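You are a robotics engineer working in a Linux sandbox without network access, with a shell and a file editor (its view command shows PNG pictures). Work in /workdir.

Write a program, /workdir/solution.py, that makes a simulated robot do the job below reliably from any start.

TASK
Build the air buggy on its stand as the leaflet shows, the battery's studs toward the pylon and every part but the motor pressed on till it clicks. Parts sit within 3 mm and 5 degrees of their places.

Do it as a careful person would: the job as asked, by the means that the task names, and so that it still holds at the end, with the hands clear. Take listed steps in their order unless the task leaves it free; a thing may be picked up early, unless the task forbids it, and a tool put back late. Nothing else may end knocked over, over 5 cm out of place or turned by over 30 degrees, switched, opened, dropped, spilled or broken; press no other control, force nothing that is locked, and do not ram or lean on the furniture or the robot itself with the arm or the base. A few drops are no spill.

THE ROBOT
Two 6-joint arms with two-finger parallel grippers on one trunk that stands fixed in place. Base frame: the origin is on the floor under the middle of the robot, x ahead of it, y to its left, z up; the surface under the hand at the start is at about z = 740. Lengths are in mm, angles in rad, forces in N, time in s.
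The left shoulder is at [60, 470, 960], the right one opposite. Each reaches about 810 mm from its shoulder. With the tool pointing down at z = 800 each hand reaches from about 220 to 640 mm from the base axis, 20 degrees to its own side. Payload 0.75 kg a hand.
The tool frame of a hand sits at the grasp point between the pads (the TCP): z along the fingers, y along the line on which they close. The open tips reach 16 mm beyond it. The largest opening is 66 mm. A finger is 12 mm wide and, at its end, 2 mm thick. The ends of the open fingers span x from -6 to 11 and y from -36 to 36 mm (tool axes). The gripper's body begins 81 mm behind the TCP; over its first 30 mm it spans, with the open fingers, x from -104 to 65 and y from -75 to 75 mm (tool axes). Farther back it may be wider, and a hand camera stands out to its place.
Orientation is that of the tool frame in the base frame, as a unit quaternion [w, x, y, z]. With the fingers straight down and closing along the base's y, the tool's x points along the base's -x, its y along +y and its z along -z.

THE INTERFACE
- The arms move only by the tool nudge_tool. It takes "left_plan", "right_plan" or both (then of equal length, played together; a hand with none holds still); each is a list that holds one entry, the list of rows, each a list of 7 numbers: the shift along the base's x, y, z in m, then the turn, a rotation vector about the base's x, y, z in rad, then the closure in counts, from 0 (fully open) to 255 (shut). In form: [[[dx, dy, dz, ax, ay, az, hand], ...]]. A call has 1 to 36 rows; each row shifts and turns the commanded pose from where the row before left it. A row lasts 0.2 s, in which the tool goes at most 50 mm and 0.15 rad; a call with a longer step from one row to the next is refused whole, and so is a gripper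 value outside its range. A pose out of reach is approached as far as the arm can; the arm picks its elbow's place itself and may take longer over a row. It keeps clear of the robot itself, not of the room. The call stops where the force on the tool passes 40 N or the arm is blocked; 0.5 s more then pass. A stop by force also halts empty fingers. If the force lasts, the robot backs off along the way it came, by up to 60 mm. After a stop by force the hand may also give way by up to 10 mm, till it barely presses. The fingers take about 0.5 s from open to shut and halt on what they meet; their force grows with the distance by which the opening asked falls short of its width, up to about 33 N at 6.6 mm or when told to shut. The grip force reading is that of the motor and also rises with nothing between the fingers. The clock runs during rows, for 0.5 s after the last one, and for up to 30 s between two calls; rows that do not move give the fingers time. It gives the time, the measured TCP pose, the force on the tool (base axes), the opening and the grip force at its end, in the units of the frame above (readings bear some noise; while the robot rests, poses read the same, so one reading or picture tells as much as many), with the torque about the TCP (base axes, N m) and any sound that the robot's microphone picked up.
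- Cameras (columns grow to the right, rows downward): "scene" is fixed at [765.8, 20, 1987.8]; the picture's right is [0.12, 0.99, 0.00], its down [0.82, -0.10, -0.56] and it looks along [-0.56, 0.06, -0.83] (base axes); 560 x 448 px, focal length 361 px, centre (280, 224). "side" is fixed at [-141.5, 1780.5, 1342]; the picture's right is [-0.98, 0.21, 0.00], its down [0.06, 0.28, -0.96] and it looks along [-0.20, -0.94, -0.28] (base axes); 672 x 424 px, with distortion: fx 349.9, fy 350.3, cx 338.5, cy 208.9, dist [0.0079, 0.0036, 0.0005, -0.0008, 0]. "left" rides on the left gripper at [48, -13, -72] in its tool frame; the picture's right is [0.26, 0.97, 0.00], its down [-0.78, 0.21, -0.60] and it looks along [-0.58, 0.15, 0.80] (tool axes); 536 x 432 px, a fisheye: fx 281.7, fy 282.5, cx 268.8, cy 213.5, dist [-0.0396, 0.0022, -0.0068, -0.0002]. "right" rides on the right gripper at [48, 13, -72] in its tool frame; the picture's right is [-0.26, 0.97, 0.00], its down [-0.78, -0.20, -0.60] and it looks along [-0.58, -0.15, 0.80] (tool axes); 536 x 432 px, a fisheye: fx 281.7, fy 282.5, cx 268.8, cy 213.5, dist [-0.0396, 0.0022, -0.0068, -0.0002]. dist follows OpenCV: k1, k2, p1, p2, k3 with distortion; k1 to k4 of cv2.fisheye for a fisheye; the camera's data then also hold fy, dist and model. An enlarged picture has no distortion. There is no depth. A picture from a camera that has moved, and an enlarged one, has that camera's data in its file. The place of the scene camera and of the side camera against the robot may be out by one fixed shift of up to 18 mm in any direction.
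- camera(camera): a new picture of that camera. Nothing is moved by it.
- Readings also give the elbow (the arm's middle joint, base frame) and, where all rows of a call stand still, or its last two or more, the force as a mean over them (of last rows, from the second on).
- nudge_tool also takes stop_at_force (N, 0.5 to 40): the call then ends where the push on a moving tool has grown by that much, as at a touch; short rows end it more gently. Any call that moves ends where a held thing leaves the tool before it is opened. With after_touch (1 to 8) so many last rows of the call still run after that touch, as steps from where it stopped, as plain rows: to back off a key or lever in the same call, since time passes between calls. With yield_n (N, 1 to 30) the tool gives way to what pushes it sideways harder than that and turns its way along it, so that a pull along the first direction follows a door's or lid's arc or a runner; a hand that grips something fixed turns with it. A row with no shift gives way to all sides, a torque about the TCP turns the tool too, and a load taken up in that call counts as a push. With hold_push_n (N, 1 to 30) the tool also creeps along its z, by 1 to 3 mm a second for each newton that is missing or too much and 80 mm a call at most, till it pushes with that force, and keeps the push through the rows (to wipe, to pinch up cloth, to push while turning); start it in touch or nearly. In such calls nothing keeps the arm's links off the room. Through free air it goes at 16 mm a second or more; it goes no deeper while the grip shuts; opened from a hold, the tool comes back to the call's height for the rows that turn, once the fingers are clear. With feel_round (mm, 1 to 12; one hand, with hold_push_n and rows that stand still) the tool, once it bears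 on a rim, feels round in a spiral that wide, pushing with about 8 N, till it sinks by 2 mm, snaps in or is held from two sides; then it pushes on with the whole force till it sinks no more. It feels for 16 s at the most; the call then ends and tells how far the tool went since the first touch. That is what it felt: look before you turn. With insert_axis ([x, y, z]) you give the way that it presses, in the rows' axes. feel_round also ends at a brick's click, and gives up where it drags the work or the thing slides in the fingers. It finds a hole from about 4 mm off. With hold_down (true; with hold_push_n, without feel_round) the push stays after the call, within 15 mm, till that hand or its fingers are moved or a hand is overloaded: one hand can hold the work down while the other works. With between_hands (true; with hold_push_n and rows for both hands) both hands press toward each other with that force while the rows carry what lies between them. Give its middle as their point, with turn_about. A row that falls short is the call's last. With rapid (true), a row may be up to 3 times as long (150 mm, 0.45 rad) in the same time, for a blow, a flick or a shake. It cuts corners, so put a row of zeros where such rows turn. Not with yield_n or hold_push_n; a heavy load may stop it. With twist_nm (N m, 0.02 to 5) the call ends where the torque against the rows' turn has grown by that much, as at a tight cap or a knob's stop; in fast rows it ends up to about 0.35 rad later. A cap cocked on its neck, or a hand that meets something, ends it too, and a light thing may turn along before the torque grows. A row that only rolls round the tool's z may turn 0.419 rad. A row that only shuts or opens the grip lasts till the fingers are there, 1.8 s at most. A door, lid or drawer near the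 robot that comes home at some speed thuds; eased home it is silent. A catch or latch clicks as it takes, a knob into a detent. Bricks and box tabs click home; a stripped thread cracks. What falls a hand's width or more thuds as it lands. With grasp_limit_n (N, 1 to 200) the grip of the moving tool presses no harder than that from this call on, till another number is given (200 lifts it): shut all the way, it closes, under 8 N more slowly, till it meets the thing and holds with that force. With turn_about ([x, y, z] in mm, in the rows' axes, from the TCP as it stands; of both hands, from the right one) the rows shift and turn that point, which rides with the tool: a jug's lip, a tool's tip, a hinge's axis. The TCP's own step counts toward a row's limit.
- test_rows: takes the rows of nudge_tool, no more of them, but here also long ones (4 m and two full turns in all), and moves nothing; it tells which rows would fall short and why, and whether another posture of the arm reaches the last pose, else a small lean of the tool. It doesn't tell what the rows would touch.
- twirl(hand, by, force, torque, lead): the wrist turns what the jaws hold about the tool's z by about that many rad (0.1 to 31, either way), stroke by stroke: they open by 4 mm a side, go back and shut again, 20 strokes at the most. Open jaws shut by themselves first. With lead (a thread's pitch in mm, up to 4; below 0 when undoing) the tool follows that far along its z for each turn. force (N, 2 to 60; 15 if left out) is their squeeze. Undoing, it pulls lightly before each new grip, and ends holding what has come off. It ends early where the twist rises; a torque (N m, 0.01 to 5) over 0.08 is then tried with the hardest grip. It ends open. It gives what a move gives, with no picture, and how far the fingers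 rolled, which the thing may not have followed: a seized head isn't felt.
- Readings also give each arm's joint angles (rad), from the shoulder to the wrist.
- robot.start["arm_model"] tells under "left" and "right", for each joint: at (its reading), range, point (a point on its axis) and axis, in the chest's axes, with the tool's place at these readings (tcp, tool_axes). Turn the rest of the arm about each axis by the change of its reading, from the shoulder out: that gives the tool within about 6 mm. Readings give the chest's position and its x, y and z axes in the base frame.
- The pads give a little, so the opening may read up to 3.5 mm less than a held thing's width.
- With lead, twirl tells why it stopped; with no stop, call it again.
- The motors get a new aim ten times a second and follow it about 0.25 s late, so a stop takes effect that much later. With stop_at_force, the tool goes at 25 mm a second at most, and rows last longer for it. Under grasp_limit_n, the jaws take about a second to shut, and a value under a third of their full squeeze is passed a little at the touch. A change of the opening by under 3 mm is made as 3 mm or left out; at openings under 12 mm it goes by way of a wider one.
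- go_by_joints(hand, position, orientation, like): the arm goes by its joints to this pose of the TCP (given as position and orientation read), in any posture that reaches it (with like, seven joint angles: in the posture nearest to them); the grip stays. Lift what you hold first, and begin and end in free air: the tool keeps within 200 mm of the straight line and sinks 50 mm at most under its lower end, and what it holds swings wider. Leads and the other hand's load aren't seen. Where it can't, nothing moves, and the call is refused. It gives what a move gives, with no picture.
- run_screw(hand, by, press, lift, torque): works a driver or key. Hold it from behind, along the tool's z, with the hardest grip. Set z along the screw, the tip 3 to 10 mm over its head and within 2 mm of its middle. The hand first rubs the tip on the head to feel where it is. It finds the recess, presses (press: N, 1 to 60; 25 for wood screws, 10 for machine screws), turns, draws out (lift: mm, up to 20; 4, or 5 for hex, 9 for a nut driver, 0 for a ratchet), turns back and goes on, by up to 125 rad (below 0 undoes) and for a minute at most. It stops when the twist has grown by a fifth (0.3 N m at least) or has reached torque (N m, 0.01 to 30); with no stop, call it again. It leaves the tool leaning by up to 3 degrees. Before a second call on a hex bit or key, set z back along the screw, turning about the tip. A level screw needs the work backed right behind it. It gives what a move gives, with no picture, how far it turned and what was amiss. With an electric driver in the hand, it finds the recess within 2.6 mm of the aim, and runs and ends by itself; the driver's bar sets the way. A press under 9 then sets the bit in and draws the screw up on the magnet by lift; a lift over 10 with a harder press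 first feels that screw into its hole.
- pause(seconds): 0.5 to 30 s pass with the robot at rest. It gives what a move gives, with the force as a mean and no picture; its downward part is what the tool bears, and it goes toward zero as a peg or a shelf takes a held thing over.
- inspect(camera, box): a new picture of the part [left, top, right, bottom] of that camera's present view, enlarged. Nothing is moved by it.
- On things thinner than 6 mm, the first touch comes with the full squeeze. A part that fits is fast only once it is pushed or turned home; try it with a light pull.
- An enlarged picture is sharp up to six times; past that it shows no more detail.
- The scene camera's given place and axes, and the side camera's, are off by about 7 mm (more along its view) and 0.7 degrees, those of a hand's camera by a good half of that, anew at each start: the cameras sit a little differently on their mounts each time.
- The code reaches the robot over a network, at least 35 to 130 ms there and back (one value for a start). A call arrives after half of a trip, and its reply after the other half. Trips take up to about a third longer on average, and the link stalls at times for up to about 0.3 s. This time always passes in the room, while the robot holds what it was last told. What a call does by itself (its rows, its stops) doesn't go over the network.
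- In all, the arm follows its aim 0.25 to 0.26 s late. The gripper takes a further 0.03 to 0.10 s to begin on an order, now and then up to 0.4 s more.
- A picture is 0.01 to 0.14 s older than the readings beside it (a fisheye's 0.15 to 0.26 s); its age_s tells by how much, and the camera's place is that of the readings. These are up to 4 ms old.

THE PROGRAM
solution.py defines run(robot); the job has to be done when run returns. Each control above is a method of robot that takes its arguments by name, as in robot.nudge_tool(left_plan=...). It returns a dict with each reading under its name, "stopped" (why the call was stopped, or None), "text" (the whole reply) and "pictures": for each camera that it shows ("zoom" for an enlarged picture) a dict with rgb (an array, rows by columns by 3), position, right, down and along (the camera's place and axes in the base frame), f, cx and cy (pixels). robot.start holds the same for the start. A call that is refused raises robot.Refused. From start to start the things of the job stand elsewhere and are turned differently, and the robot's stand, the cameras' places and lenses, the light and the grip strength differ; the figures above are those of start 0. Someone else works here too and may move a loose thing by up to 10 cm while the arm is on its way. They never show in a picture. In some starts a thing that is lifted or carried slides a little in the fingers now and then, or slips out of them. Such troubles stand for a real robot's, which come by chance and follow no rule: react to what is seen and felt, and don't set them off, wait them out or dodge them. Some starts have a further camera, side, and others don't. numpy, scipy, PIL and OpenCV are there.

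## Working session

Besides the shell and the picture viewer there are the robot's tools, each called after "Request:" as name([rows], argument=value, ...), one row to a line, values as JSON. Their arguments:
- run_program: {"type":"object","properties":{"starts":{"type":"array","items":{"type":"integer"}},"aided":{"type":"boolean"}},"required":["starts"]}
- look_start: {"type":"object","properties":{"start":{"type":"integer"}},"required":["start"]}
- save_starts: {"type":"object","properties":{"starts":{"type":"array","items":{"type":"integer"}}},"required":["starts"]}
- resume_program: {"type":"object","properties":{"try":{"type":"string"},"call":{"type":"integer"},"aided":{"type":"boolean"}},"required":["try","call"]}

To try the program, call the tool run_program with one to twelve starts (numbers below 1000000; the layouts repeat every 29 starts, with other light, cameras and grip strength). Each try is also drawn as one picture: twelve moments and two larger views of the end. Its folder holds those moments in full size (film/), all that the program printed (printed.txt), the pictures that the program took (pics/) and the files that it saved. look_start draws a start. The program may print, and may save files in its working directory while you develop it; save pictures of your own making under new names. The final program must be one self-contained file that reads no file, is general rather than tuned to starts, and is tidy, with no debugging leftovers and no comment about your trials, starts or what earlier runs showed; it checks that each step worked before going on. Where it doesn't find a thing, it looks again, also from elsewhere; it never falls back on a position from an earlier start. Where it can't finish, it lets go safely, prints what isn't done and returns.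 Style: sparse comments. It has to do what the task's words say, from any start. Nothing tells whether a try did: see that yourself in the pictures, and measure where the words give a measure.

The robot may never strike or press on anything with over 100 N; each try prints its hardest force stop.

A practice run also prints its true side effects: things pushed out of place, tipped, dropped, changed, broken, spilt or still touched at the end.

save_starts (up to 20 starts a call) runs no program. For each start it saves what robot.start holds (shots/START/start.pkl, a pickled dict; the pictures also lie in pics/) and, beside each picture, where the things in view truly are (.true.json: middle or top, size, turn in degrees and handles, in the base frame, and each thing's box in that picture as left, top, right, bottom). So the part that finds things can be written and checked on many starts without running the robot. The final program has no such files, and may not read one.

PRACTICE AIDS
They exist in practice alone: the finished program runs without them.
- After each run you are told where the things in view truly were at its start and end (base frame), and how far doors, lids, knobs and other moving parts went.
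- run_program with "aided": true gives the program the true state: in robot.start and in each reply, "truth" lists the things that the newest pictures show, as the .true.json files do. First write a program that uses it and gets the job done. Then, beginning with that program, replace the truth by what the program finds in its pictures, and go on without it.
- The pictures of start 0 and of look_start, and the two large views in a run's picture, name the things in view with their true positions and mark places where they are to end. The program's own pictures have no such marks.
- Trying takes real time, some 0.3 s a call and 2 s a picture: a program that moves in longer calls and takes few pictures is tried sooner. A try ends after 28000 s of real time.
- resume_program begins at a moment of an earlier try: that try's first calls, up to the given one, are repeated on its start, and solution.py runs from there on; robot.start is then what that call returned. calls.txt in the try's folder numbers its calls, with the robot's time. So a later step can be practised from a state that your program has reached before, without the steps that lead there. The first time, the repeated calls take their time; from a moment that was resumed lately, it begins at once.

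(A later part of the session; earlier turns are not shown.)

```bash
sed -n 805,1240p /tmp/final.py
```

```text
# ---------------------------------------------------------------- choosing poses and ways

ATTITUDES = np.array([spin(lean * DEG * (turn(Z * way * DEG) @ X)) @ spin(Z * roll * DEG) @ spin(Y * np.pi)
                      for lean in (0, 15, 30, 40, 48, 55, 62) for way in range(0, 360, 20 if lean else 360) for roll in range(0, 360, 20)])
YAWS = turns(Z, 24)
PLATFORM = 215, 875


def strain(arm, tools):
    """How awkward the tool poses are for the arm; infinite where it cannot work."""
    q = arm.joints(tools)
    cost = (((1.05 - q[..., 2]).clip(0) / 0.25) ** 2 + ((0.8 - q[..., 4]).clip(0) / 0.3) ** 2 + 0.3 * q[..., 3] ** 2
            + 0.03 * q[..., 5] ** 2 + 2 * (1 + tools[..., 2, 2]) ** 2)
    fine = ((q > LOWEST + 0.15) & (q < HIGHEST - 0.15)).all(-1) & (q[..., 4] > 0.3) & (np.abs(q[..., 3]) < 2.4)
    return np.where(fine, cost, np.inf)


def effort(arm, tools, floor):
    """The strain of working at the tool poses, with room to lift the hand, its body clear of floor and platform."""
    body = np.vstack([s.points for s in hand(50).solids[:4]])
    cost = np.full(tools.shape[:-2], np.inf)
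    down = tools[..., 2, 2] < 0.1
    cost[down] = strain(arm, tools[down])
    fine = np.isfinite(cost)
    x, z = (tools[fine][:, i, :3] @ body.T + tools[fine][:, i, 3:] for i in (0, 2))
    free = (z > np.where(x < PLATFORM[0], PLATFORM[1], floor + 1)).all(1)
    cost[fine] = np.where(free, np.maximum(cost[fine], strain(arm, raised(tools[fine], 28 * Z))), np.inf)
    return cost


@functools.cache
def grips(kind, every):
    """Tool poses in the part's frame that hold it, with their widths and costs: the usual ones, or every one."""
    found = []
    for site in [*kind.sites, *(kind.spares if every else ())]:
        middle, axis, width, cost = site
        first = unit(np.cross(axis, kind.way if abs(kind.way @ axis) < 0.5 else Y))
        body = kind.bulk if any(site is s for s in kind.sites) else kind.shape
        for angle, y in itertools.product(range(0, 360, 10), (axis, -axis)):
            z = turn(axis * angle * DEG) @ first
            grip = pose(middle, np.c_[np.cross(y, z), y, z]) @ pose(-PAD)
            fingers = [(hand(min(width + extra, OPEN)), grip) for extra in (1.5, 8)]
            if (every or min(middle[2] - kind.shape.middle[2], z[2]) < 0.3) and clearance(fingers, [(body, pose())], 1) > 0.1:
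                found.append((grip, width, cost))
    return [np.array(column) for column in zip(*found)]


def grounded(kind, rotations):
    """The poses in which the part, turned so, touches the floor with its middle above the origin."""
    return np.array([pose(-np.r_[r[:2] @ kind.shape.middle, (kind.shape.points @ r[2]).min()], r) for r in rotations])


def uprightness(kind, at):
    return (kind.twins[:, :3, :3] @ at[2, :3] @ kind.stored[2, :3]).max()


@functools.cache
def rests(kind):
    """The poses above the mat in which the part can lie, most stable first, without their twins."""
    solids = kind.shape.solids
    hull = ConvexHull(kind.shape.points - np.average([s.middle for s in solids], 0, [s.volume for s in solids]))
    found = []
    for k in np.argsort(-hull.equations[:, 3]):
        down, corner = hull.equations[k, :3], hull.points[hull.simplices[k]]
        if (np.linalg.solve(corner.T, down) > -1e-3).all() and all((kind.twins[:, :3, :3] @ down @ d).max() < 0.96 for d in found):
            found.append(down)
    return grounded(kind, [Rotation.align_vectors([-Z], [down])[0].as_matrix() for down in found])


def smooth(a, b, pace):
    """Joint angles from a to b, starting and ending gently."""
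    length = max(size((b - a)[:3] * [550, 550, 350]) / pace, np.abs(b - a)[3:].sum() / 0.11)
    share = np.linspace(0, 1, int(1.3 * length) + 3)[1:, None]
    return a + (b - a) * (share - 0.6 * np.sin(2 * np.pi * share) / (2 * np.pi))


def balls(arm, tools, width):
    """Centres and radii of balls that cover the hand and the forearm at the tool poses."""
    fingers = [(x, s * (width / 2 + y), z, r) for s in (-1, 1) for x, y, z, r in ((3, 3, 6, 10), (1, 10, -17, 18), (0, 18, -52, 31))]
    body = [(0, y, -103, 36) for y in (-52, -26, 0, 26, 52)] + [(-76, 0, -110, 42), (-42, 0, -110, 40), (46, 0, -94, 36), (0, 0, -150, 48)]
    fixed = np.array(fingers + body)
    centres = tools[..., None, :3, 3] + fixed[:, :3] @ np.swapaxes(tools[..., :3, :3], -1, -2)
    waist, lift = np.moveaxis(joints_for(arm.base, tools)[..., :2], -1, 0)
    out, up = UPPER[0] * np.cos(lift) + UPPER[2] * np.sin(lift), UPPER[2] * np.cos(lift) - UPPER[0] * np.sin(lift)
    elbow, wrist = arm.base + np.stack([out * np.cos(waist), out * np.sin(waist), up], -1), tools[..., :3, 3] - HAND * tools[..., :3, 2]
    return np.concatenate([centres, np.linspace(wrist, elbow, 6, axis=-2)], -2), np.r_[fixed[:, 3], [46] * 6]


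def apart(first, second):
    return (size(first[0][..., None, :] - second[0]) - first[1][:, None] - second[1]).min((-1, -2))


class Blocked(Trouble):
    pass


def detour(arm, start, end, clear, floor):
    """Joint postures that lead from start to end, found by growing random clear ways from both; or None."""
    random, trees = np.random.default_rng(0), ([[start]], [[end]])
    for k in range(400):
        mine, theirs = trees[k % 2], trees[1 - k % 2]
        path = mine[random.integers(len(mine))]
        q = path[-1] + random.uniform(0.3, 1.5) * random.normal([0, -0.06, 0, 0, 0, 0], [0.1, 0.08, 0.1, 0.15, 0.15, 0.3])
        if np.isfinite(effort(arm, arm.pose_at(q)[None], floor)[0]) and clear(path[-1], q):
            mine.append([*path, q])
            nearest = min(theirs, key=lambda p: size(p[-1] - q))
            if clear(q, nearest[-1]):
                return [*path, q, *nearest[::-1]][::1 - 2 * (k % 2)]
    return None


def route(arm, goal, load, obstacles, other, floor):
    """The lowest clear way through the joints to the goal. The load is a list of (shape, pose in the tool frame)."""
    def bodies(q):
        tool = arm.pose_at(q)
        return [(shape, tool @ at) for shape, at in [(arm.fingers(), pose()), *load]]

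    def room(q):
        return min(clearance(bodies(q), obstacles, 20), apart(balls(arm, arm.pose_at(q), arm.width), other))

    def lowest(q):
        return min(carry(at, shape.points)[:, 2].min() for shape, at in bodies(q))

    def lifted(q, height):
        for _ in range(3):
            q = q - np.eye(6)[1] * max(0, height - lowest(q)) / size(arm.pose_at(q)[:2, 3] - arm.base[:2])
        return q

    def clear(a, b):
        return size(a - b) < 1e-4 or all(room(q) >= min(14, *(m + 200 * size(q - e) for m, e in zip(margins, (start, end))))
                                         for q in smooth(a, b, 12))

    def outside(q):
        """A posture in the open, straight out from q."""
        tool, here = arm.pose_at(q), room(q)
        options = [(min(here, 17) + 3 * min(here, 6), q)]
        for way in [Z, -tool[:3, 2], *(unit(Z + 0.7 * yaw[:3, 0]) for yaw in YAWS[::3])] if here < 17 else ():
            path = arm.joints([raised(tool, distance * way) for distance in range(6, 61, 9)])
            rooms = [-99] if np.isnan(path).any() else [room(p) for p in path]
            if min(rooms) > min(here, 4) - 1:
                options.append((min(rooms[-1], 17) + 3 * min(*rooms, 6), path[-1]))
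        return max(options, key=lambda o: o[0])[1]

    def arch(swings):
        for swing, rise in itertools.product(swings, (0, 15, 30, 45, 60, 80, 110, 150)):
            height, aside = min(lowest(start), lowest(end)) + rise, np.eye(6)[0] * swing * -SIDE[arm.name]
            posts = [start, *(lifted(q, height) for q in (start, start + aside, end + aside, end)), end]
            if all(clear(a, b) for a, b in zip(posts[1:], posts[2:-1])) and clear(*posts[:2]) and clear(*posts[-2:]):
                return posts
        return None

    first, last = arm.q, arm.joints(goal)
    if np.isnan(last).any() or room(last) < -12:
        raise Blocked(f'the {arm.name} arm cannot get there')
    for tight in (False, True):
        start, end = (outside(q) if tight else q for q in (first, last))
        margins = [min(0.8 * r, r) - 1 for r in (room(start), room(end))]
        posts = (arch((0, 0.12, 0.25)) or detour(arm, start, end, clear, floor)) if tight else arch([0])
        if posts:
            legs = [(first, start, 12), *((a, b, 30) for a, b in zip(posts, posts[1:])), (end, last, 12)]
            return np.vstack([smooth(a, b, pace) for a, b, pace in legs if size(a - b) > 1e-4] + [[last]])
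    raise Blocked(f'the {arm.name} arm finds no free way')


def retreat(tool, way=0):
    return unit(Z - tool[:3, 2] - way)


def crowding(tool, opening, obstacles, least, way=0):
    room = min(clearance([(hand(min(opening, OPEN)), raised(tool, back * retreat(tool, way)))], obstacles, 5 + back / 5) - back / 5
               for back in (0, 12))
    return np.inf if room < least else ((5 - room) / 2.5) ** 2


class Bearing:
    """The poses in which an arm can bear down with its shut fingers on one of the spots, and their costs."""

    def __init__(self, arm, spots, costs, floor, obstacles):
        tips = (TIP + corners(4.9, 2, [0])) @ np.swapaxes(ATTITUDES[:, :3, :3], 1, 2)
        reach = np.c_[tips[..., :2].mean(1), tips[..., 2].min(1)]
        tools = np.concatenate([raised(ATTITUDES, spot - reach) for spot in spots])
        cost = 0.4 * effort(arm, tools, floor) + np.repeat(costs, len(ATTITUDES))
        order = np.argsort(cost)[:np.isfinite(cost).sum()]
        self.arm, self.tools, self.cost, self.obstacles, self.extra = arm, tools[order], cost[order], obstacles, {}
        self.centres, self.radii = balls(arm, self.tools, 0)

    def crowded(self, k):
        if k not in self.extra:
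            self.extra[k] = crowding(raised(self.tools[k], 5 * Z), 0, self.obstacles, 3.6)
        return self.extra[k]

    def beside(self, other):
        """The cost and the tool pose of the best of them that keeps clear of the other arm's balls."""
        best = np.inf, None
        for first in range(0, len(self.cost), 150):
            if self.cost[first] > best[0] - 0.3 or len(self.extra) > 900:
                break
            room = apart((self.centres[first:first + 150], self.radii), other)
            cost = self.cost[first:first + 150] + np.where(room < 6, np.inf, ((36 - room).clip(0) / 16) ** 2)
            for k in np.argsort(cost):
                if cost[k] < best[0] and cost[k] + self.crowded(first + k) < best[0]:
                    best = cost[k] + self.crowded(first + k), self.tools[first + k]
        return best


def first_move(arms, kind, choice, starts, stops, seats, tolls, floor, hindrance, held):
    """The cheapest chain of grips that takes a part from one of the starts, by way of stops, to one of the seats.

    choice are the grips; tolls are the seats' own costs; hindrance(arm, tool, width, start, seat) is the cost of what
    lies round a hand; held is the (arm, grip, width, cost of seating with it) that has the part already, if any.
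    Returns the chain's cost and its first move: the start, the arm, the tool's pose and opening there, the part's
    next pose, and whether that is a seat.
    """
    frames, widths, costs = choice
    if held:
        frames, widths, costs = np.r_[frames, [held[1]]], np.r_[widths, held[2]], np.r_[costs, 0]
    places = np.array([*starts, *stops, *seats])
    tools = places[:, None, None] @ (kind.twins @ frames[:, None])
    table, checked = np.array([effort(arm, tools, floor) for arm in arms]), set()
    if held:
        table[:, len(places) - len(seats):, -1] += held[3]
        table[:, 0] = np.inf
        table[arms.index(held[0]), 0, -1, 0] = 0
        checked.add((arms.index(held[0]), 0, len(frames) - 1, 0))
    least = table.min(3)
    toll = np.r_[[np.inf] * len(starts), [6] * len(stops), tolls]
    seated = np.arange(len(places)) >= len(places) - len(seats)
    while True:
        value = np.where(seated, 0, np.inf)
        for _ in range(4 if len(stops) else 1):
            onward = least + (value + toll)[:, None]
            total = least + (costs + onward.min(1))[:, None]
            value = np.where(seated, 0, total.min((0, 2)))
        start = here = value[:len(starts)].argmin()
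        if not np.isfinite(value[start]):
            return np.inf, None
        moves, known = [], len(checked)
        while not seated[here] and len(moves) < 4:
            a, g = np.unravel_index(total[:, here].argmin(), total[:, here].shape)
            there = onward[a, :, g].argmin()
            ends = [(a, p, g, table[a, p, g].argmin()) for p in (here, there)]
            moves.append((start, arms[a], tools[ends[0][1:]], widths[g], places[there] @ kind.twins[ends[1][3]], seated[there]))
            for end in set(ends) - checked:
                p = end[1]
                checked.add(end)
                source, seat = p if p < len(starts) else start, places[p] if seated[p] else None
                table[end] += hindrance(arms[a], tools[end[1:]], widths[g], source, seat)
                least[a, p, g] = table[a, p, g].min()
            here = there
        if len(checked) == known:
            return value[start], moves[0]


# ---------------------------------------------------------------- knowing where things are

COLOURS = {  # hue in degrees, saturation and value: from, to
    'green': (75, 148, 0.2, 1, 0.2, 1), 'wood': (15, 55, 0.15, 0.7, 0.3, 1), 'purple': (250, 330, 0.18, 1, 0.2, 1),
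    'teal': (120, 190, 0.35, 1, 0.15, 1), 'red': (-20, 15, 0.43, 1, 0.16, 1), 'white': (0, 360, 0, 0.22, 0.6, 1),
    'blue': (195, 245, 0.3, 1, 0.16, 1), 'yellow': (42, 68, 0.38, 1, 0.4, 1), 'orange': (14, 50, 0.58, 1, 0.45, 1),
    'grey': (0, 360, 0, 0.25, 0.3, 1)}
GROUND = Shape([block(600, 600, (-50, 0), True)])
FLIPS = np.array([pose(rotation=r) for r in Rotation.create_group('O').as_matrix()])


def tinted(picture, colour):
    hue, saturation, value = cv2.split(cv2.cvtColor(picture.smooth / 255, cv2.COLOR_RGB2HSV))
    limits = COLOURS[colour]
    if colour == 'teal':
        mat = hue[tinted(picture, 'green') > 0]
        limits = (np.percentile(mat, 25) + 17 if len(mat) else 135, *limits[1:])
    hue = (hue - limits[0]) % 360 + limits[0]
    return np.all([(c >= a) & (c <= b) for c, a, b in zip((hue, saturation, value), limits[::2], limits[1::2])], 0).astype(np.uint8)


def cover(picture, bodies):
    """The pixels that the (shape, pose) pairs cover, with a narrow rim."""
    mask = np.zeros(picture.limit[::-1], np.uint8)
    for shape, at in bodies:
        for solid in shape.solids:
            points = carry(inverse(picture.camera) @ at, solid.points)
            if points[:, 2].min() > 2:
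                cv2.fillConvexPoly(mask, cv2.convexHull(picture.project(points).clip(-2e4, 2e4).astype(np.int32)), 1)
    return cv2.dilate(mask, np.ones((5, 5)))


def spill(picture, part, screens):
    """How much of the part's colour lies just outside its outline, against what lies within."""
    colour, scale = tinted(picture, part.kind.colour), picture.f / size(part.middle() - picture.camera[:3, 3])
    away = cv2.distanceTransform(1 - cover(picture, [part.body()]), cv2.DIST_L2, 3) / scale
    return colour[(away > 0.7) & (away < 7) & (cover(picture, screens) == 0)].sum() / (colour[away == 0].sum() + 1)


def blobs(picture, colour, height, screens, anywhere=False):
    """Where the patches of the colour lie, on the mat or anywhere, taken at the given height; the largest first."""
    field = np.full(picture.limit[::-1], anywhere, np.uint8)
    _, labels, stats, _ = cv2.connectedComponentsWithStats(cv2.erode(tinted(picture, 'green'), np.ones((7, 7))))
    green = cv2.findNonZero(np.uint8((labels > 0) & (stats[labels, 4] > 0.01 * labels.size)))
    if green is not None:
        cv2.fillConvexPoly(field, cv2.convexHull(green), 1)
    field &= 1 - cover(picture, screens)
    mask = cv2.morphologyEx(tinted(picture, colour) & field, cv2.MORPH_CLOSE, np.ones((7, 7)))
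    _, _, stats, _ = cv2.connectedComponentsWithStats(cv2.morphologyEx(mask, cv2.MORPH_OPEN, np.ones((2, 2))))
    eye, found = picture.camera[:3, 3], []
    for (left, top, wide, high, area) in sorted(stats[1:].tolist(), key=lambda s: -s[4]):
        ray = picture.camera[:3, :3] @ picture.ray(np.array([left + wide / 2, top + high / 2]))
        distance = (height - eye[2]) / min(ray[2], -1e-3)
        if ray[2] < -0.4 and (120 if colour in ('white', 'grey') else 20) < area * (distance / picture.f) ** 2 < (4000 if anywhere else np.inf):
            found.append(eye + distance * ray)
    return found


def room_at(point, bodies):
    return min(shape.distance(carry(inverse(at), [point]))[0] for shape, at in bodies)


@functools.cache
def tumbles(kind):
    """Attitudes spread over all that the part can take, without their twins."""
    rotations = Rotation.random(3000, random_state=0).as_matrix()
    return np.array([pose(rotation=r) for r in rotations if np.trace(r @ kind.twins[:, :3, :3], axis1=1, axis2=2).argmax() == 0])


def best_fit(fit, guesses, doubt, tries, good, still=False):
    """The score and the pose of the best fit. A wider search counts only where it does clearly better."""
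    best = fit.best(guesses, doubt / 16, 3)[:2] if still else (-1, None)
    for widen, more in ((1, 1), (16, 5)):
        found = fit.best(guesses, widen * doubt, more * tries, 6 + more)[:2]
        best = found if found[0] > best[0] + 0.07 else best
        if best[0] > good:
            break
    return best


class Part:
    """A part, and whether it is sure which way round it lies. In a hand, its pose is in the tool frame."""

    def __init__(self, kind, at, sure=False):
        self.kind, self.at, self.sure, self.fallen = kind, at, sure, False
        self.slid, self.seen, self.unseen, self.jams = np.zeros(3), False, 0, 0

    def body(self):
        return self.kind.shape, self.at

    def points(self):
        return carry(self.at, self.kind.shape.points)

    def middle(self):
        return carry(self.at, self.kind.shape.middle)

    def read_hub(self, picture, at, screens):
        """Turns a wheel round, and is then sure of it, if its hub in the pose `at` plainly shows a hole or none."""
        eye = carry(inverse(at), picture.camera[:3, 3])
        face = np.sign(eye[0])
        hub = carry(at, np.vstack([ring(r, face * 6.5, axis=0, sides=16) for r in (0.7, 1.4, 2, 2.6)]))
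        pixels = picture.project(carry(inverse(picture.camera), hub)).astype(np.float32)
        hidden = any(shape.hides(carry(inverse(there), hub), (inverse(there) @ picture.camera)[:3, 3]).any() for shape, there in screens)
        if not hidden and abs(unit(eye - face * 6.5 * X)[0]) > 0.4 and picture.inside(pixels).all():
            dark, light = np.percentile(cv2.remap(picture.smooth[..., 0], pixels[None], None, cv2.INTER_LINEAR), (8, 92))
            if not 0.65 < dark / light < 0.8:
                self.at, self.sure = self.at @ spin(Z * np.pi * ((dark / light < 0.7) != (face < 0))), True


class Bench:
    """The arms, and what is known of the buggy and of the parts round it."""

    def __init__(self, robot):
        self.arms = [Arm(robot, name) for name in ('left', 'right')]
        for arm in self.arms:
            arm.partner = self.arms[arm is self.arms[0]]
        self.chassis = self.stand = self.lost_at = None
        self.in_doubt = False
        self.buggy, self.mounted, self.loose, self.holders, self.shunned, self.decoys = CHASSIS.shape, [], [], [], [], []
        self.held = {arm: None for arm in self.arms}
        self.floor, self.leeway, self.random = 765, 160, np.random.default_rng(0)

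    def things(self, but=None):
        buggy = [] if self.chassis is None else [(self.buggy, self.chassis)]
        return buggy + self.holders + [part.body() for part in self.loose if part is not but]

    def obstacles(self, but=None):
        if self.stand is None:
            return [(GROUND, pose([450, 0, self.floor])), *self.things(but)]
        return [(ROOM, self.stand), (EASEL, self.stand @ pose(self.leeway * X)), *self.things(but)]

    def load(self, arm):
        return [self.held[arm].body()] if self.held[arm] else []

    def hands(self):
        return [(shape, arm.tool @ at) for arm in self.arms for shape, at in [(arm.fingers(False), pose()), *self.load(arm)]]

    def travel(self, arm, goal):
        other = arm.partner
        arm.regain()
        arm.follow(route(arm, goal, self.load(arm), self.obstacles(), balls(other, other.tool, other.width), self.floor))

    def park(self, arm):
        if size(gap(arm.tool, arm.home)[:3]) > 40:
            self.travel(arm, arm.home)

    def view(self, target, distance, arm=None, bias=lambda q, sight: 0):
        """Brings the camera of a free hand to see the target past the fingers, and returns that arm."""
        options = []
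        for a in [arm] if arm else [a for a in self.arms if not self.held[a]]:
            sight = ATTITUDES[:, :3, :3] @ unit(np.array([-0.3, -0.08 * SIDE[a.name], 0.95]))
            tools = raised(ATTITUDES, target - distance * sight - ATTITUDES[:, :3, :3] @ a.mount[:3, 3])
            q = np.nan_to_num(a.joints(tools))
            cost = strain(a, tools) + ((sight[:, 2] + 0.9).clip(0) / 0.12) ** 2 + bias(q, sight) + (0 if arm else 0.15 * size(q - a.q) ** 2)
            cost[sight[:, 2] > -0.55] = np.inf
            options += [(cost[k], a, tools[k]) for k in np.argsort(cost)[:60] if np.isfinite(cost[k])]
        roomy = (o for o in sorted(options, key=lambda o: o[0]) if clearance([(hand(OPEN), o[2])], self.obstacles(), 30) >= 30)
        for _, a, tool in itertools.islice(roomy, 3):
            with contextlib.suppress(Blocked):
                self.park(a.partner)
                a.grip(OPEN)
                self.travel(a, tool)
                a.send([a.aim])
                return a
        return None

    def views(self, target, distance, count, bias=lambda sight: 0):
        """Yields arms whose cameras see the target from one side after another."""
        sights = []

        def cost(_, sight):
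            return bias(sight) + sum(12 * np.exp(-size(sight - s) ** 2 / 0.4) for s in sights)

        for _ in range(count):
            arm = self.view(target, distance, bias=cost) or self.view(target, distance + 90, bias=cost)
            if arm:
                sights.append(unit(target - arm.camera[:3, 3]))
                yield arm

    # ------------------------------------------------------------ the chassis and the calibration

    def sight_chassis(self, picture, guesses, tries):
        """Fits the chassis from guesses that may be far off, coarsely at first and then in round after round."""
```

```bash
sed -n 1240,1612p /tmp/final.py
```

```text
        """Fits the chassis from guesses that may be far off, coarsely at first and then in round after round."""
        if not picture:
            return 0, None, None
        coarse, fine = (Fit(p, CHASSIS.shape, self.hands()) for p in (picture.halved(), picture))
        doubt = spread(18, 4.5)
        best = fine.best(coarse.best(guesses, doubt, tries, 12)[1], doubt / 4)
        for share in (1, 0.25, 1):
            if 0.25 < best[0] < 0.7:
                best = max(best, fine.best(best[1], share * doubt, 40, 10), key=lambda b: b[0])
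        return best

    def find_chassis(self):
        for target in ((450, -20), (450, 110), (450, -150), (540, -20), (350, -20), (450, 240), (450, -280)):
            arm = self.view(np.r_[target, self.floor], 340)
            wide = arm and arm.photograph([np.r_[target, self.floor]], 230)
            for spot in blobs(wide, 'wood', self.floor - MAT, self.hands())[:3] if wide else ():
                score, at, _ = self.sight_chassis(arm.photograph([spot], 125), raised(turns(Z, 60), spot), 4)
                if score > 0.47:
                    return at
        raise Trouble('the chassis is not to be seen')

    def calibrate(self):
        """Finds the joints' offsets and the cameras' mounts from pictures of the chassis and of the fingers."""
        self.chassis = self.find_chassis()
        self.chassis = pose(self.chassis[:3, 3], turn(Z * np.arctan2(self.chassis[1, 0], self.chassis[0, 0])))
        given, sights = [arm.mount for arm in self.arms], []
        for arm in self.arms:
            visited, fingers = [], []

            def novelty(q, _):
                return sum(5 * np.exp(-size((q - v) * [2, 2, 2, 1.5, 1.5, 0.6]) ** 2 / 1.5) for v in visited)

            for k in range(16):
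                if len(visited) == 9:
                    break
                target = carry(self.chassis, [0, (-40, 40, 0)[k % 3], 0])
                if not any(self.view(target, d, arm, novelty) for d in (205 + 15 * (k % 4), 290, 350)):
                    continue
                picture = arm.photograph(carry(self.chassis, CHASSIS.shape.points), 20 if len(visited) < 4 else 6)
                score, at, covariance = self.sight_chassis(picture, self.chassis, 40)
                if score > 0.5:
                    visited.append(arm.q)
                    axes = np.kron(np.eye(2), arm.camera[:3, :3])
                    sights.append((arm, arm.q, inverse(arm.camera) @ at, axes.T @ covariance @ axes + spread(0.15, 0.1)))
                    self.adjust(sights, given)
                    if len(visited) > 5 and len(fingers) < 2:
                        fingers += self.sight_fingers(arm)
            sights += fingers
            self.adjust(sights, given)
            if not fingers:
                raise Trouble(f'the {arm.name} camera cannot be calibrated')
        self.stand = self.chassis
        self.floor = self.stand[2, 3] + MAT

    def sight_fingers(self, arm):
        arm.grip(30)
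        picture = arm.photograph(carry(arm.tool, TIP + corners(5, 17, (-16, 0))), 6)
        score, at, covariance = Fit(picture, hand(arm.width, False)).best(arm.tool, spread(1.5, 1.2), 24, 6)
        axes = np.kron(np.eye(2), arm.camera[:3, :3])
        return [(arm, None, inverse(arm.camera) @ at, axes.T @ covariance @ axes + spread(0.2, 0.3))] if score > 0.45 else []

    def adjust(self, sights, given):
        own = np.r_[np.array([1.5, 1, 1, 2.5, 2, 2.5]) * DEG, [0.7] * 3, [4] * 3, [0.7 * DEG] * 3]
        belief = 1 / np.r_[own, own, 100, 100, 30, 0.002, 0.002, 1] ** 2
        for _ in range(4):
            state = [np.r_[a.offsets, a.base - a.shoulder, gap(pose(), inverse(m) @ a.mount)] for a, m in zip(self.arms, given)]
            state = np.r_[state[0], state[1], 0, 0, 0, np.cross(Z, self.chassis[:3, 2])[:2], 0]
            firm, pull = np.diag(belief), -belief * state
            for arm, q, seen, covariance in sights:
                slope, k = np.zeros((6, 36)), 15 * self.arms.index(arm)
                tool = pose() if q is None else arm.pose_at(q)
                camera = tool @ arm.mount
                at = camera @ seen
                slope[:, k + 9:k + 15] = lever(camera, at[:3, 3])
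                if q is not None:
                    slope[:, k:k + 6] = jacobian(arm.base, q + arm.offsets, (arm.mount @ seen)[:3, 3])
                    slope[:3, k + 6:k + 9], slope[:, 30:] = np.eye(3), -np.eye(6)
                axes, miss = np.kron(np.eye(2), camera[:3, :3]), gap(at, pose() if q is None else self.chassis)
                weight = np.linalg.inv(axes @ covariance @ axes.T)
                weight /= 1 + miss @ weight @ miss / 40 * (_ > 1)
                firm, pull = firm + slope.T @ weight @ slope, pull + slope.T @ weight @ miss
            step = np.linalg.solve(firm, pull)
            self.chassis = shifted(self.chassis, step[30:])
            for arm, part in zip(self.arms, (step[:15], step[15:30])):
                arm.offsets, arm.base, arm.mount = arm.offsets + part[:6], arm.base + part[6:9], arm.mount @ shifted(pose(), part[9:])

    # ------------------------------------------------------------ loose parts

    def level(self, spot):
        """The height of the mat or of the table under the spot."""
        return self.floor + (TABLE - MAT) * (BOARD.distance(np.r_[carry(inverse(self.stand), spot)[:2], MAT - 1][None])[0] > 0)

    def identify(self, arm, spot, kinds, fallen):
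        """The score and the part that explain the thing at the spot best: laid out, at rest, or leaning on something."""
        picture = arm.photograph([spot], max(k.shape.radius for k in kinds) + (18 if fallen else 12))
        eye, screens, best = arm.camera[:3, 3], self.things() + self.hands(), (0, None)

        def sighted(height):
            return eye + np.multiply.outer((height - eye[2]) / (spot[2] - eye[2]), spot - eye)

        for stage, kind in itertools.product(range(3 if fallen else 1), kinds) if picture else ():
            if best[0] > (0.72 if fallen else 1):
                break
            riders, least, middle = [kind.holder] if kind.holder and not stage else [], 5 * kind.shape.radius, kind.shape.middle
            if stage < 2:
                guesses = raised(YAWS[:, None] @ (rests(kind) if stage else kind.stored[None]), self.level(spot) * Z).reshape(-1, 4, 4)
                middles = guesses[:, :3, :3] @ middle + guesses[:, :3, 3]
                guesses, doubt = raised(guesses, sighted(middles[:, 2]) - middles), spread((6, 6, 1.5), (1.5, 1.5, 6))
            else:
                props = self.things() if self.level(spot) == self.floor else self.obstacles()
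                points = [p for p in sighted(self.floor + np.arange(-12, 90, 25)) if 0 < room_at(p, props) < kind.shape.radius]
                guesses = [raised(tumbles(kind), p - tumbles(kind)[:, :3, :3] @ middle) for p in points]
                doubt = spread(8, 9)
            if len(guesses):
                coarse = Fit(picture.halved() if stage else picture, kind.shape, screens, riders, least)
                at = coarse.best(guesses, doubt, 1, (6, 12, 40)[stage])[1]
                score, at = best_fit(Fit(picture, kind.shape, screens, riders, least), at, spread(1.5, 2.5), 8, 0.66)
                part = Part(kind, at, not stage)
                sunk = self.level(part.middle()) - part.points()[:, 2].min()
                score -= min(spill(picture, part, screens), 0.3) + 0.02 * max(sunk - 4, 0)
                best = max(best, (score, part), key=lambda b: b[0])
        return best

    def missing(self):
        kinds = list(LEAFLET)
        for part in [*self.mounted, *self.loose, *filter(None, self.held.values())]:
            kinds.remove(part.kind)
        return kinds

    def scan(self, arm, target, fallen):
        """Takes stock of the missing parts that show round the target, and returns them."""
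        wide, count = arm.photograph([target], 135), len(self.loose)
        # A motor or a switch that has fallen on its red end shows only grey.
        shades = {k: [k.colour] + ['grey'] * (fallen and k in (MOTOR, SWITCH)) for k in self.missing()}
        for colour in dict.fromkeys(sum(shades.values(), [])) if wide else ():
            parts = [*self.loose, *(Part(p.kind, self.chassis @ p.at) for p in self.mounted)]
            known = [p for p in parts if colour in (p.kind.colour, 'grey')]
            screens = [p.body() for p in known] if fallen and colour != 'grey' else self.things()
            spots = blobs(wide, colour, self.floor + 15, screens + self.hands(), fallen)[:8]
            kinds, found = [k for k in self.missing() if colour in shades[k]], []
            for spot in sorted(spots, key=lambda s: size(s - target)):
                if sum(score > 0.72 for score, _ in found) < len(kinds) and all(size(spot - d) > 30 for d in self.decoys):
                    found.append(self.identify(arm, spot, list(dict.fromkeys(kinds)), fallen))
            for score, part in sorted(found, key=lambda f: -f[0]):
                if score > 0.55 and part.kind in self.missing() and all(size(part.middle() - p.middle()) > 12 for p in known):
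                    if part.sure and part.kind.holder:
                        tilt = Rotation.align_vectors([Z], [part.at[:3, :3] @ part.kind.stored[2, :3]])[0].as_rotvec()
                        self.holders.append((part.kind.holder, shifted(part.at, np.r_[0, 0, 0, tilt])))
                    part.sure, part.fallen = part.sure and not fallen and part.kind not in (WHEEL, BATTERY), fallen
                    known.append(part)
                    self.loose.append(part)
        return self.loose[count:]

    def examine(self, part):
        """Looks at a loose part from several sides, to settle which way round it lies. Tells whether it is there."""
        kind, centre = part.kind, pose(part.kind.shape.middle)
        poses = [part.at] if kind is WHEEL else part.at @ centre @ FLIPS @ inverse(centre)
        options, looks = [((0.015 if part.fallen else 0.06) * (at[2, :3] @ part.at[2, :3] > 0.9), at) for at in poses], 0
        for arm in self.views(part.middle(), 215, 5, lambda sight: 30 * (kind is WHEEL) * (np.abs(sight @ part.at[:3, 0]) < 0.52)):
            picture, screens = arm.photograph(part.points(), 12), self.things(part) + self.hands()
            if picture:
                fit = Fit(picture, kind.shape, screens)
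                fits = [fit.best(at, spread(3, 3), 12 if len(options) < 9 else 3, 2) for _, at in options]
                if max(f[0] for f in fits) > 0.45:
                    options = sorted(((merit + (score - 0.4) * fit.length(at) / (10 * kind.shape.radius), at)
                                      for (merit, _), (score, at, _) in zip(options, fits)), key=lambda o: -o[0])
                    options, looks = [o for o in options if o[0] > options[0][0] - 0.25][:8], looks + 1
                    part.at, part.sure = options[0][1], kind is not WHEEL and looks == 3
                    if kind is WHEEL:
                        part.read_hub(picture, part.at, screens)
            if part.sure:
                return True
        part.sure = looks > 1
        return part.sure

    def lose(self, part):
        self.loose.remove(part)
        self.lost_at = part.middle()
        raise Trouble(f'the {part.kind.name} is not where it was')

    def survey(self):
        for target in carry(self.stand, [(x, y, MAT) for y in (210, -200) for x in (-60, 60)] + [(0, -130, MAT), (0, 130, MAT)]):
            for arm in self.views(target, 270, 1) if self.missing() else ():
                self.scan(arm, target, False)

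    def perched(self):
        return self.chassis[:3, 2] @ self.stand[:3, 2] < np.cos(2.2 * DEG)

    def fit_buggy(self, picture, doubt):
        guesses = np.array([self.chassis, self.stand]) if self.perched() else self.chassis
        return best_fit(Fit(picture, self.buggy, self.hands()), guesses, doubt, 12, 0.58) if picture else (0, None)

    def review(self):
        """Finds the buggy afresh. If it has moved far, the board has taken everything along."""
        for arm in self.views(self.chassis[:3, 3], 320, 4):
            picture = arm.photograph(carry(self.chassis, self.buggy.points), 40)
            score, at = self.fit_buggy(picture, spread((8, 8, 1), (0.6, 0.6, 3)))
            if score > 0.4:
                self.chassis, self.in_doubt, step = at, False, gap(self.stand, at)
                if size(step[:2]) > 12:
                    move = shifted(self.stand, step * [1, 1, 0, 0, 0, 1]) @ inverse(self.stand)
                    self.stand, self.holders = move @ self.stand, [(shape, move @ there) for shape, there in self.holders]
                    for part in self.loose:
                        part.at = move @ part.at
                return
        raise Trouble('the buggy is not to be seen')

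    def search(self, near):
        """Looks for missing parts, from all sides of the point and then ever farther from it."""
        near = np.r_[near[:2], self.floor]
        grid = sorted(carry(self.stand, corners((-230, -110, 0, 110), range(-420, 421, 140), [MAT])), key=lambda t: size(t - near))
        for target, count in [(near, 3), *((t, 1) for t in grid), *((t, 3) for t in grid[:6])]:
            for arm in self.views(target, 270, count):
                for part in self.scan(arm, target, True):
                    if self.examine(part):
                        # Where a part lies, the leaflet's easel cannot stand.
                        self.leeway = max(self.leeway, carry(inverse(self.stand), part.points())[:, 0].max() + 20)
                    else:
                        self.loose.remove(part)
                        if self.level(part.middle()) < self.floor:
                            self.decoys.append(part.middle())
                if not self.missing():
                    return


# ---------------------------------------------------------------- handling the parts

def alike(a, b, shift, tilt):
    step = gap(a, b)
    return size(step[:3]) < shift and size(step[3:]) < tilt * DEG


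def hover(kind, way):
    """The step from a part's seat to where it waits while both are looked at."""
    return 6 * Z * (not kind.way[2]) - way * (kind.travel + (18 if kind in (CAB, CLAMP) else 9))


class Builder(Bench):

    def seats(self, kind):
        taken = [part.at[:3, 3] for part in self.mounted if part.kind is kind]
        return [seat for seat in kind.seats if all(size(seat[:3, 3] - t) > 10 for t in taken)]

    def free_spots(self, spots, radius):
        room = Shape([lathe([(radius, 0), (radius, 30)], sides=12, plain=True)])
        return [s for s in carry(self.stand, spots) if clearance([(room, pose(s))], self.things(), 15) >= 15]

    def clearings(self, kind):
        """A few free spots on the mat, those within both arms' reach first."""
        spots = self.free_spots(corners((-115, -90), range(-150, 200, 25), [MAT]), kind.shape.radius)
        return sorted(spots, key=lambda s: max(size(s - arm.base) for arm in self.arms))[:5:2]

    def steadying(self, arm, kind, seat):
        """How the arm can hold the work: by the board, in line with a wheel's push, or else by the cab."""
        if kind is WHEEL:
            line = (inverse(self.stand) @ seat)[1, 3]
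            spots = self.free_spots(corners((-125, -95, 100), line + np.arange(-90, 91, 30), [MAT]), 5)
            costs = ((carry(inverse(self.stand), spots)[:, 1] - line) / 45) ** 2
        else:
            spots, costs = [carry(self.chassis, BEACON.seats[0][:3, 3])], [0]
        return Bearing(arm, spots, costs, self.floor, self.obstacles())

    def plan(self, kind, holder, onward=True):
        """The part, and the first move on its way to a seat; or None.

        Where no chain of grips leads there, or none is asked for, the part is to be let go as nearly upright as can be.
        """
        parts = [self.held[holder]] if holder else [part for part in self.loose if part.kind is kind]
        starts = [holder.tool @ p.at if holder else p.at for p in parts]
        mistrust = (max(0, size(parts[0].slid) - 4) / 1.2) ** 2 + 30 * (parts[0].jams > 1)
        held, helpers = holder and (holder, inverse(parts[0].at), holder.width + 1, mistrust), {}

        def hindrance(arm, tool, width, start, seat):
            way = 0 if seat is None else seat[:3, :3] @ kind.way
            if seat is not None and min(abs(width - site[2]) for site in kind.sites) > 2:
                return np.inf
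            least = (0.8 if seat is None else 0.1) - 0.8 * bool(holder)
            cost = crowding(tool, width + (7 if seat is None else 2.5), self.obstacles(parts[start]), least, way)
            if seat is not None and np.isfinite(cost):
                pressed = raised(tool, 1.5 * way * (kind is WHEEL))
                cost = max(cost, crowding(pressed, width - 1, self.obstacles(parts[start]), least, way))
            if seat is not None and not kind.way[2] and np.isfinite(cost):
                cost = max(cost, crowding(raised(tool, hover(kind, way)), width, self.obstacles(parts[start]), 3, way))
            cost += 4 * sum(name == arm.name and alike(tool, failed, 12, 20) for name, failed in self.shunned)
            if seat is not None and kind.steady and np.isfinite(cost):
                cost += (max(0, abs(np.cross(tool[:3, 3] - arm.base, way)[2]) - 460) / 22) ** 2
                key = arm, round(seat[1, 3])
                if key not in helpers:
                    helpers[key] = self.steadying(arm.partner, kind, seat)
                cost += helpers[key].beside(balls(arm, tool, width + 8))[0]
            return cost

        seats, spots, best = [self.chassis @ seat for seat in self.seats(kind)], self.clearings(kind), (np.inf, None)
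        stable = [r for r in rests(kind) if np.abs(kind.twins[:, :3, :3] @ r[2, :3]).max() > 0.95
                  and (kind not in (SWITCH, BEACON) or abs(r[2, 2]) < 0.5)]
        for lying, enough in (([], 11), ([r for r in stable if uprightness(kind, r) > 0.95], 30), (stable, np.inf)) if onward else ():
            stops = [raised(yaw @ rest, spot) for spot in spots for rest in lying for yaw in YAWS[::2]]
            best = min(best, first_move(self.arms, kind, grips(kind, lying is stable), starts, stops, seats, np.zeros(len(seats)),
                                        self.floor, hindrance, held), key=lambda o: o[0])
            if best[0] < enough:
                return parts[best[1][0]], *best[1][1:5], 'seat' if best[1][5] else 'rest'
        leaning = grounded(kind, tumbles(kind)[:700, :3, :3])
        tolls = np.tile([20 * np.arccos(min(uprightness(kind, at), 1)) for at in leaning], len(spots[:2]))
        ends = [raised(at, spot) for spot in spots[:2] for at in leaning]
        _, move = first_move(self.arms, kind, grips(kind, True), starts, [], ends, tolls, self.floor,
                             lambda *hold: hindrance(*hold[:4], None), held)
        return move and (parts[move[0]], *move[1:5], 'fall')

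    # ------------------------------------------------------------ looking

    def refit(self, picture, kind, at, doubt, screens, still=False):
        """The part's pose as the picture shows it near the given one, or None."""
        if not picture:
            return None
        guesses = at @ turns(Y, 36)[np.arange(-6, 6)] if kind is PROPELLER else at
        fit = Fit(picture, kind.shape, screens, least=2 * kind.shape.radius)
        score, found = best_fit(fit, guesses, doubt, 4 if kind is PROPELLER else 24, 0.6, still)
        return found if score > 0.48 else None

    def see_loose(self, arm, part):
        """Brings the part's pose up to date, and tells whether it lay about as thought."""
        before, picture, screens = part.at, arm.photograph(part.points(), 10), self.things(part) + self.hands()
        at = self.refit(picture, part.kind, before, spread((3, 3, 1.5), (2.2, 2.2, 4)), screens)
        if at is None:
            self.lose(part)
        part.at = at
        if part.kind is WHEEL:
            part.read_hub(picture, at, screens)
        return alike(before, part.at, 6, 8)

    def see_held(self, arm):
        """Brings the held part's pose up to date, and tells whether it lay about as thought."""
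        part = self.held[arm]
        picture, before = arm.photograph(carry(arm.tool, part.points()), 9), part.at
        pivot = lever(arm.tool @ pose(PAD), carry(arm.tool, before[:3, 3]))
        doubt = pivot @ spread((2, 0.5, 2), (1.5, 6, 1.5)) @ pivot.T
        screens = [(a.fingers(False), a.tool) for a in self.arms] + self.things()
        at = self.refit(picture, part.kind, arm.tool @ before, doubt, screens, part.seen) if arm.width > 3 else None
        if at is None:
            part.unseen += 1
            raise Trouble(f'the {part.kind.name} is not in the fingers as it should be')
        part.at, part.seen, part.unseen = inverse(arm.tool) @ at, True, 0
        part.slid = part.slid + carry(part.at @ inverse(before), PAD) - PAD
        if part.kind is WHEEL:
            part.read_hub(picture, at, screens)
        return alike(before, part.at, 2.5, 4)

    def see_buggy(self, arm, near):
        points = carry(self.chassis, self.buggy.at)
        picture = arm.photograph(points[size(points - near) < 85], 3)
        score, at = self.fit_buggy(picture, spread((2, 2, 0.7), (0.7, 0.5, 1.5)))
        self.in_doubt = score < 0.34
        if self.in_doubt:
            raise Trouble('the buggy is not where it was')
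        self.chassis = at

    def check_seat(self, arm, part, rest):
        """Makes sure that the part sits in its place on the rest of the buggy, now that the hand is off it."""
        kind, middle = part.kind, carry(self.chassis, part.middle())
        for viewer in itertools.chain([arm], self.views(middle, 215, 3)):
            with contextlib.suppress(Trouble):
                self.see_buggy(viewer, middle)
                place = self.chassis @ part.at
                picture = viewer.photograph(carry(self.chassis, part.points()), 9)
                at = self.refit(picture, kind, place, spread(1.5, 2.5), [(rest, self.chassis), *self.hands()])
                if at is not None and size(gap(at, place)[:3]) < 2.5 and size((at - place)[:3, :3] @ kind.way) < 6 * DEG:
                    return
        self.mounted.remove(part)
        self.buggy, self.lost_at = rest, middle
        raise Trouble(f'the {kind.name} does not sit in its place')

    # ------------------------------------------------------------ taking and setting down
```

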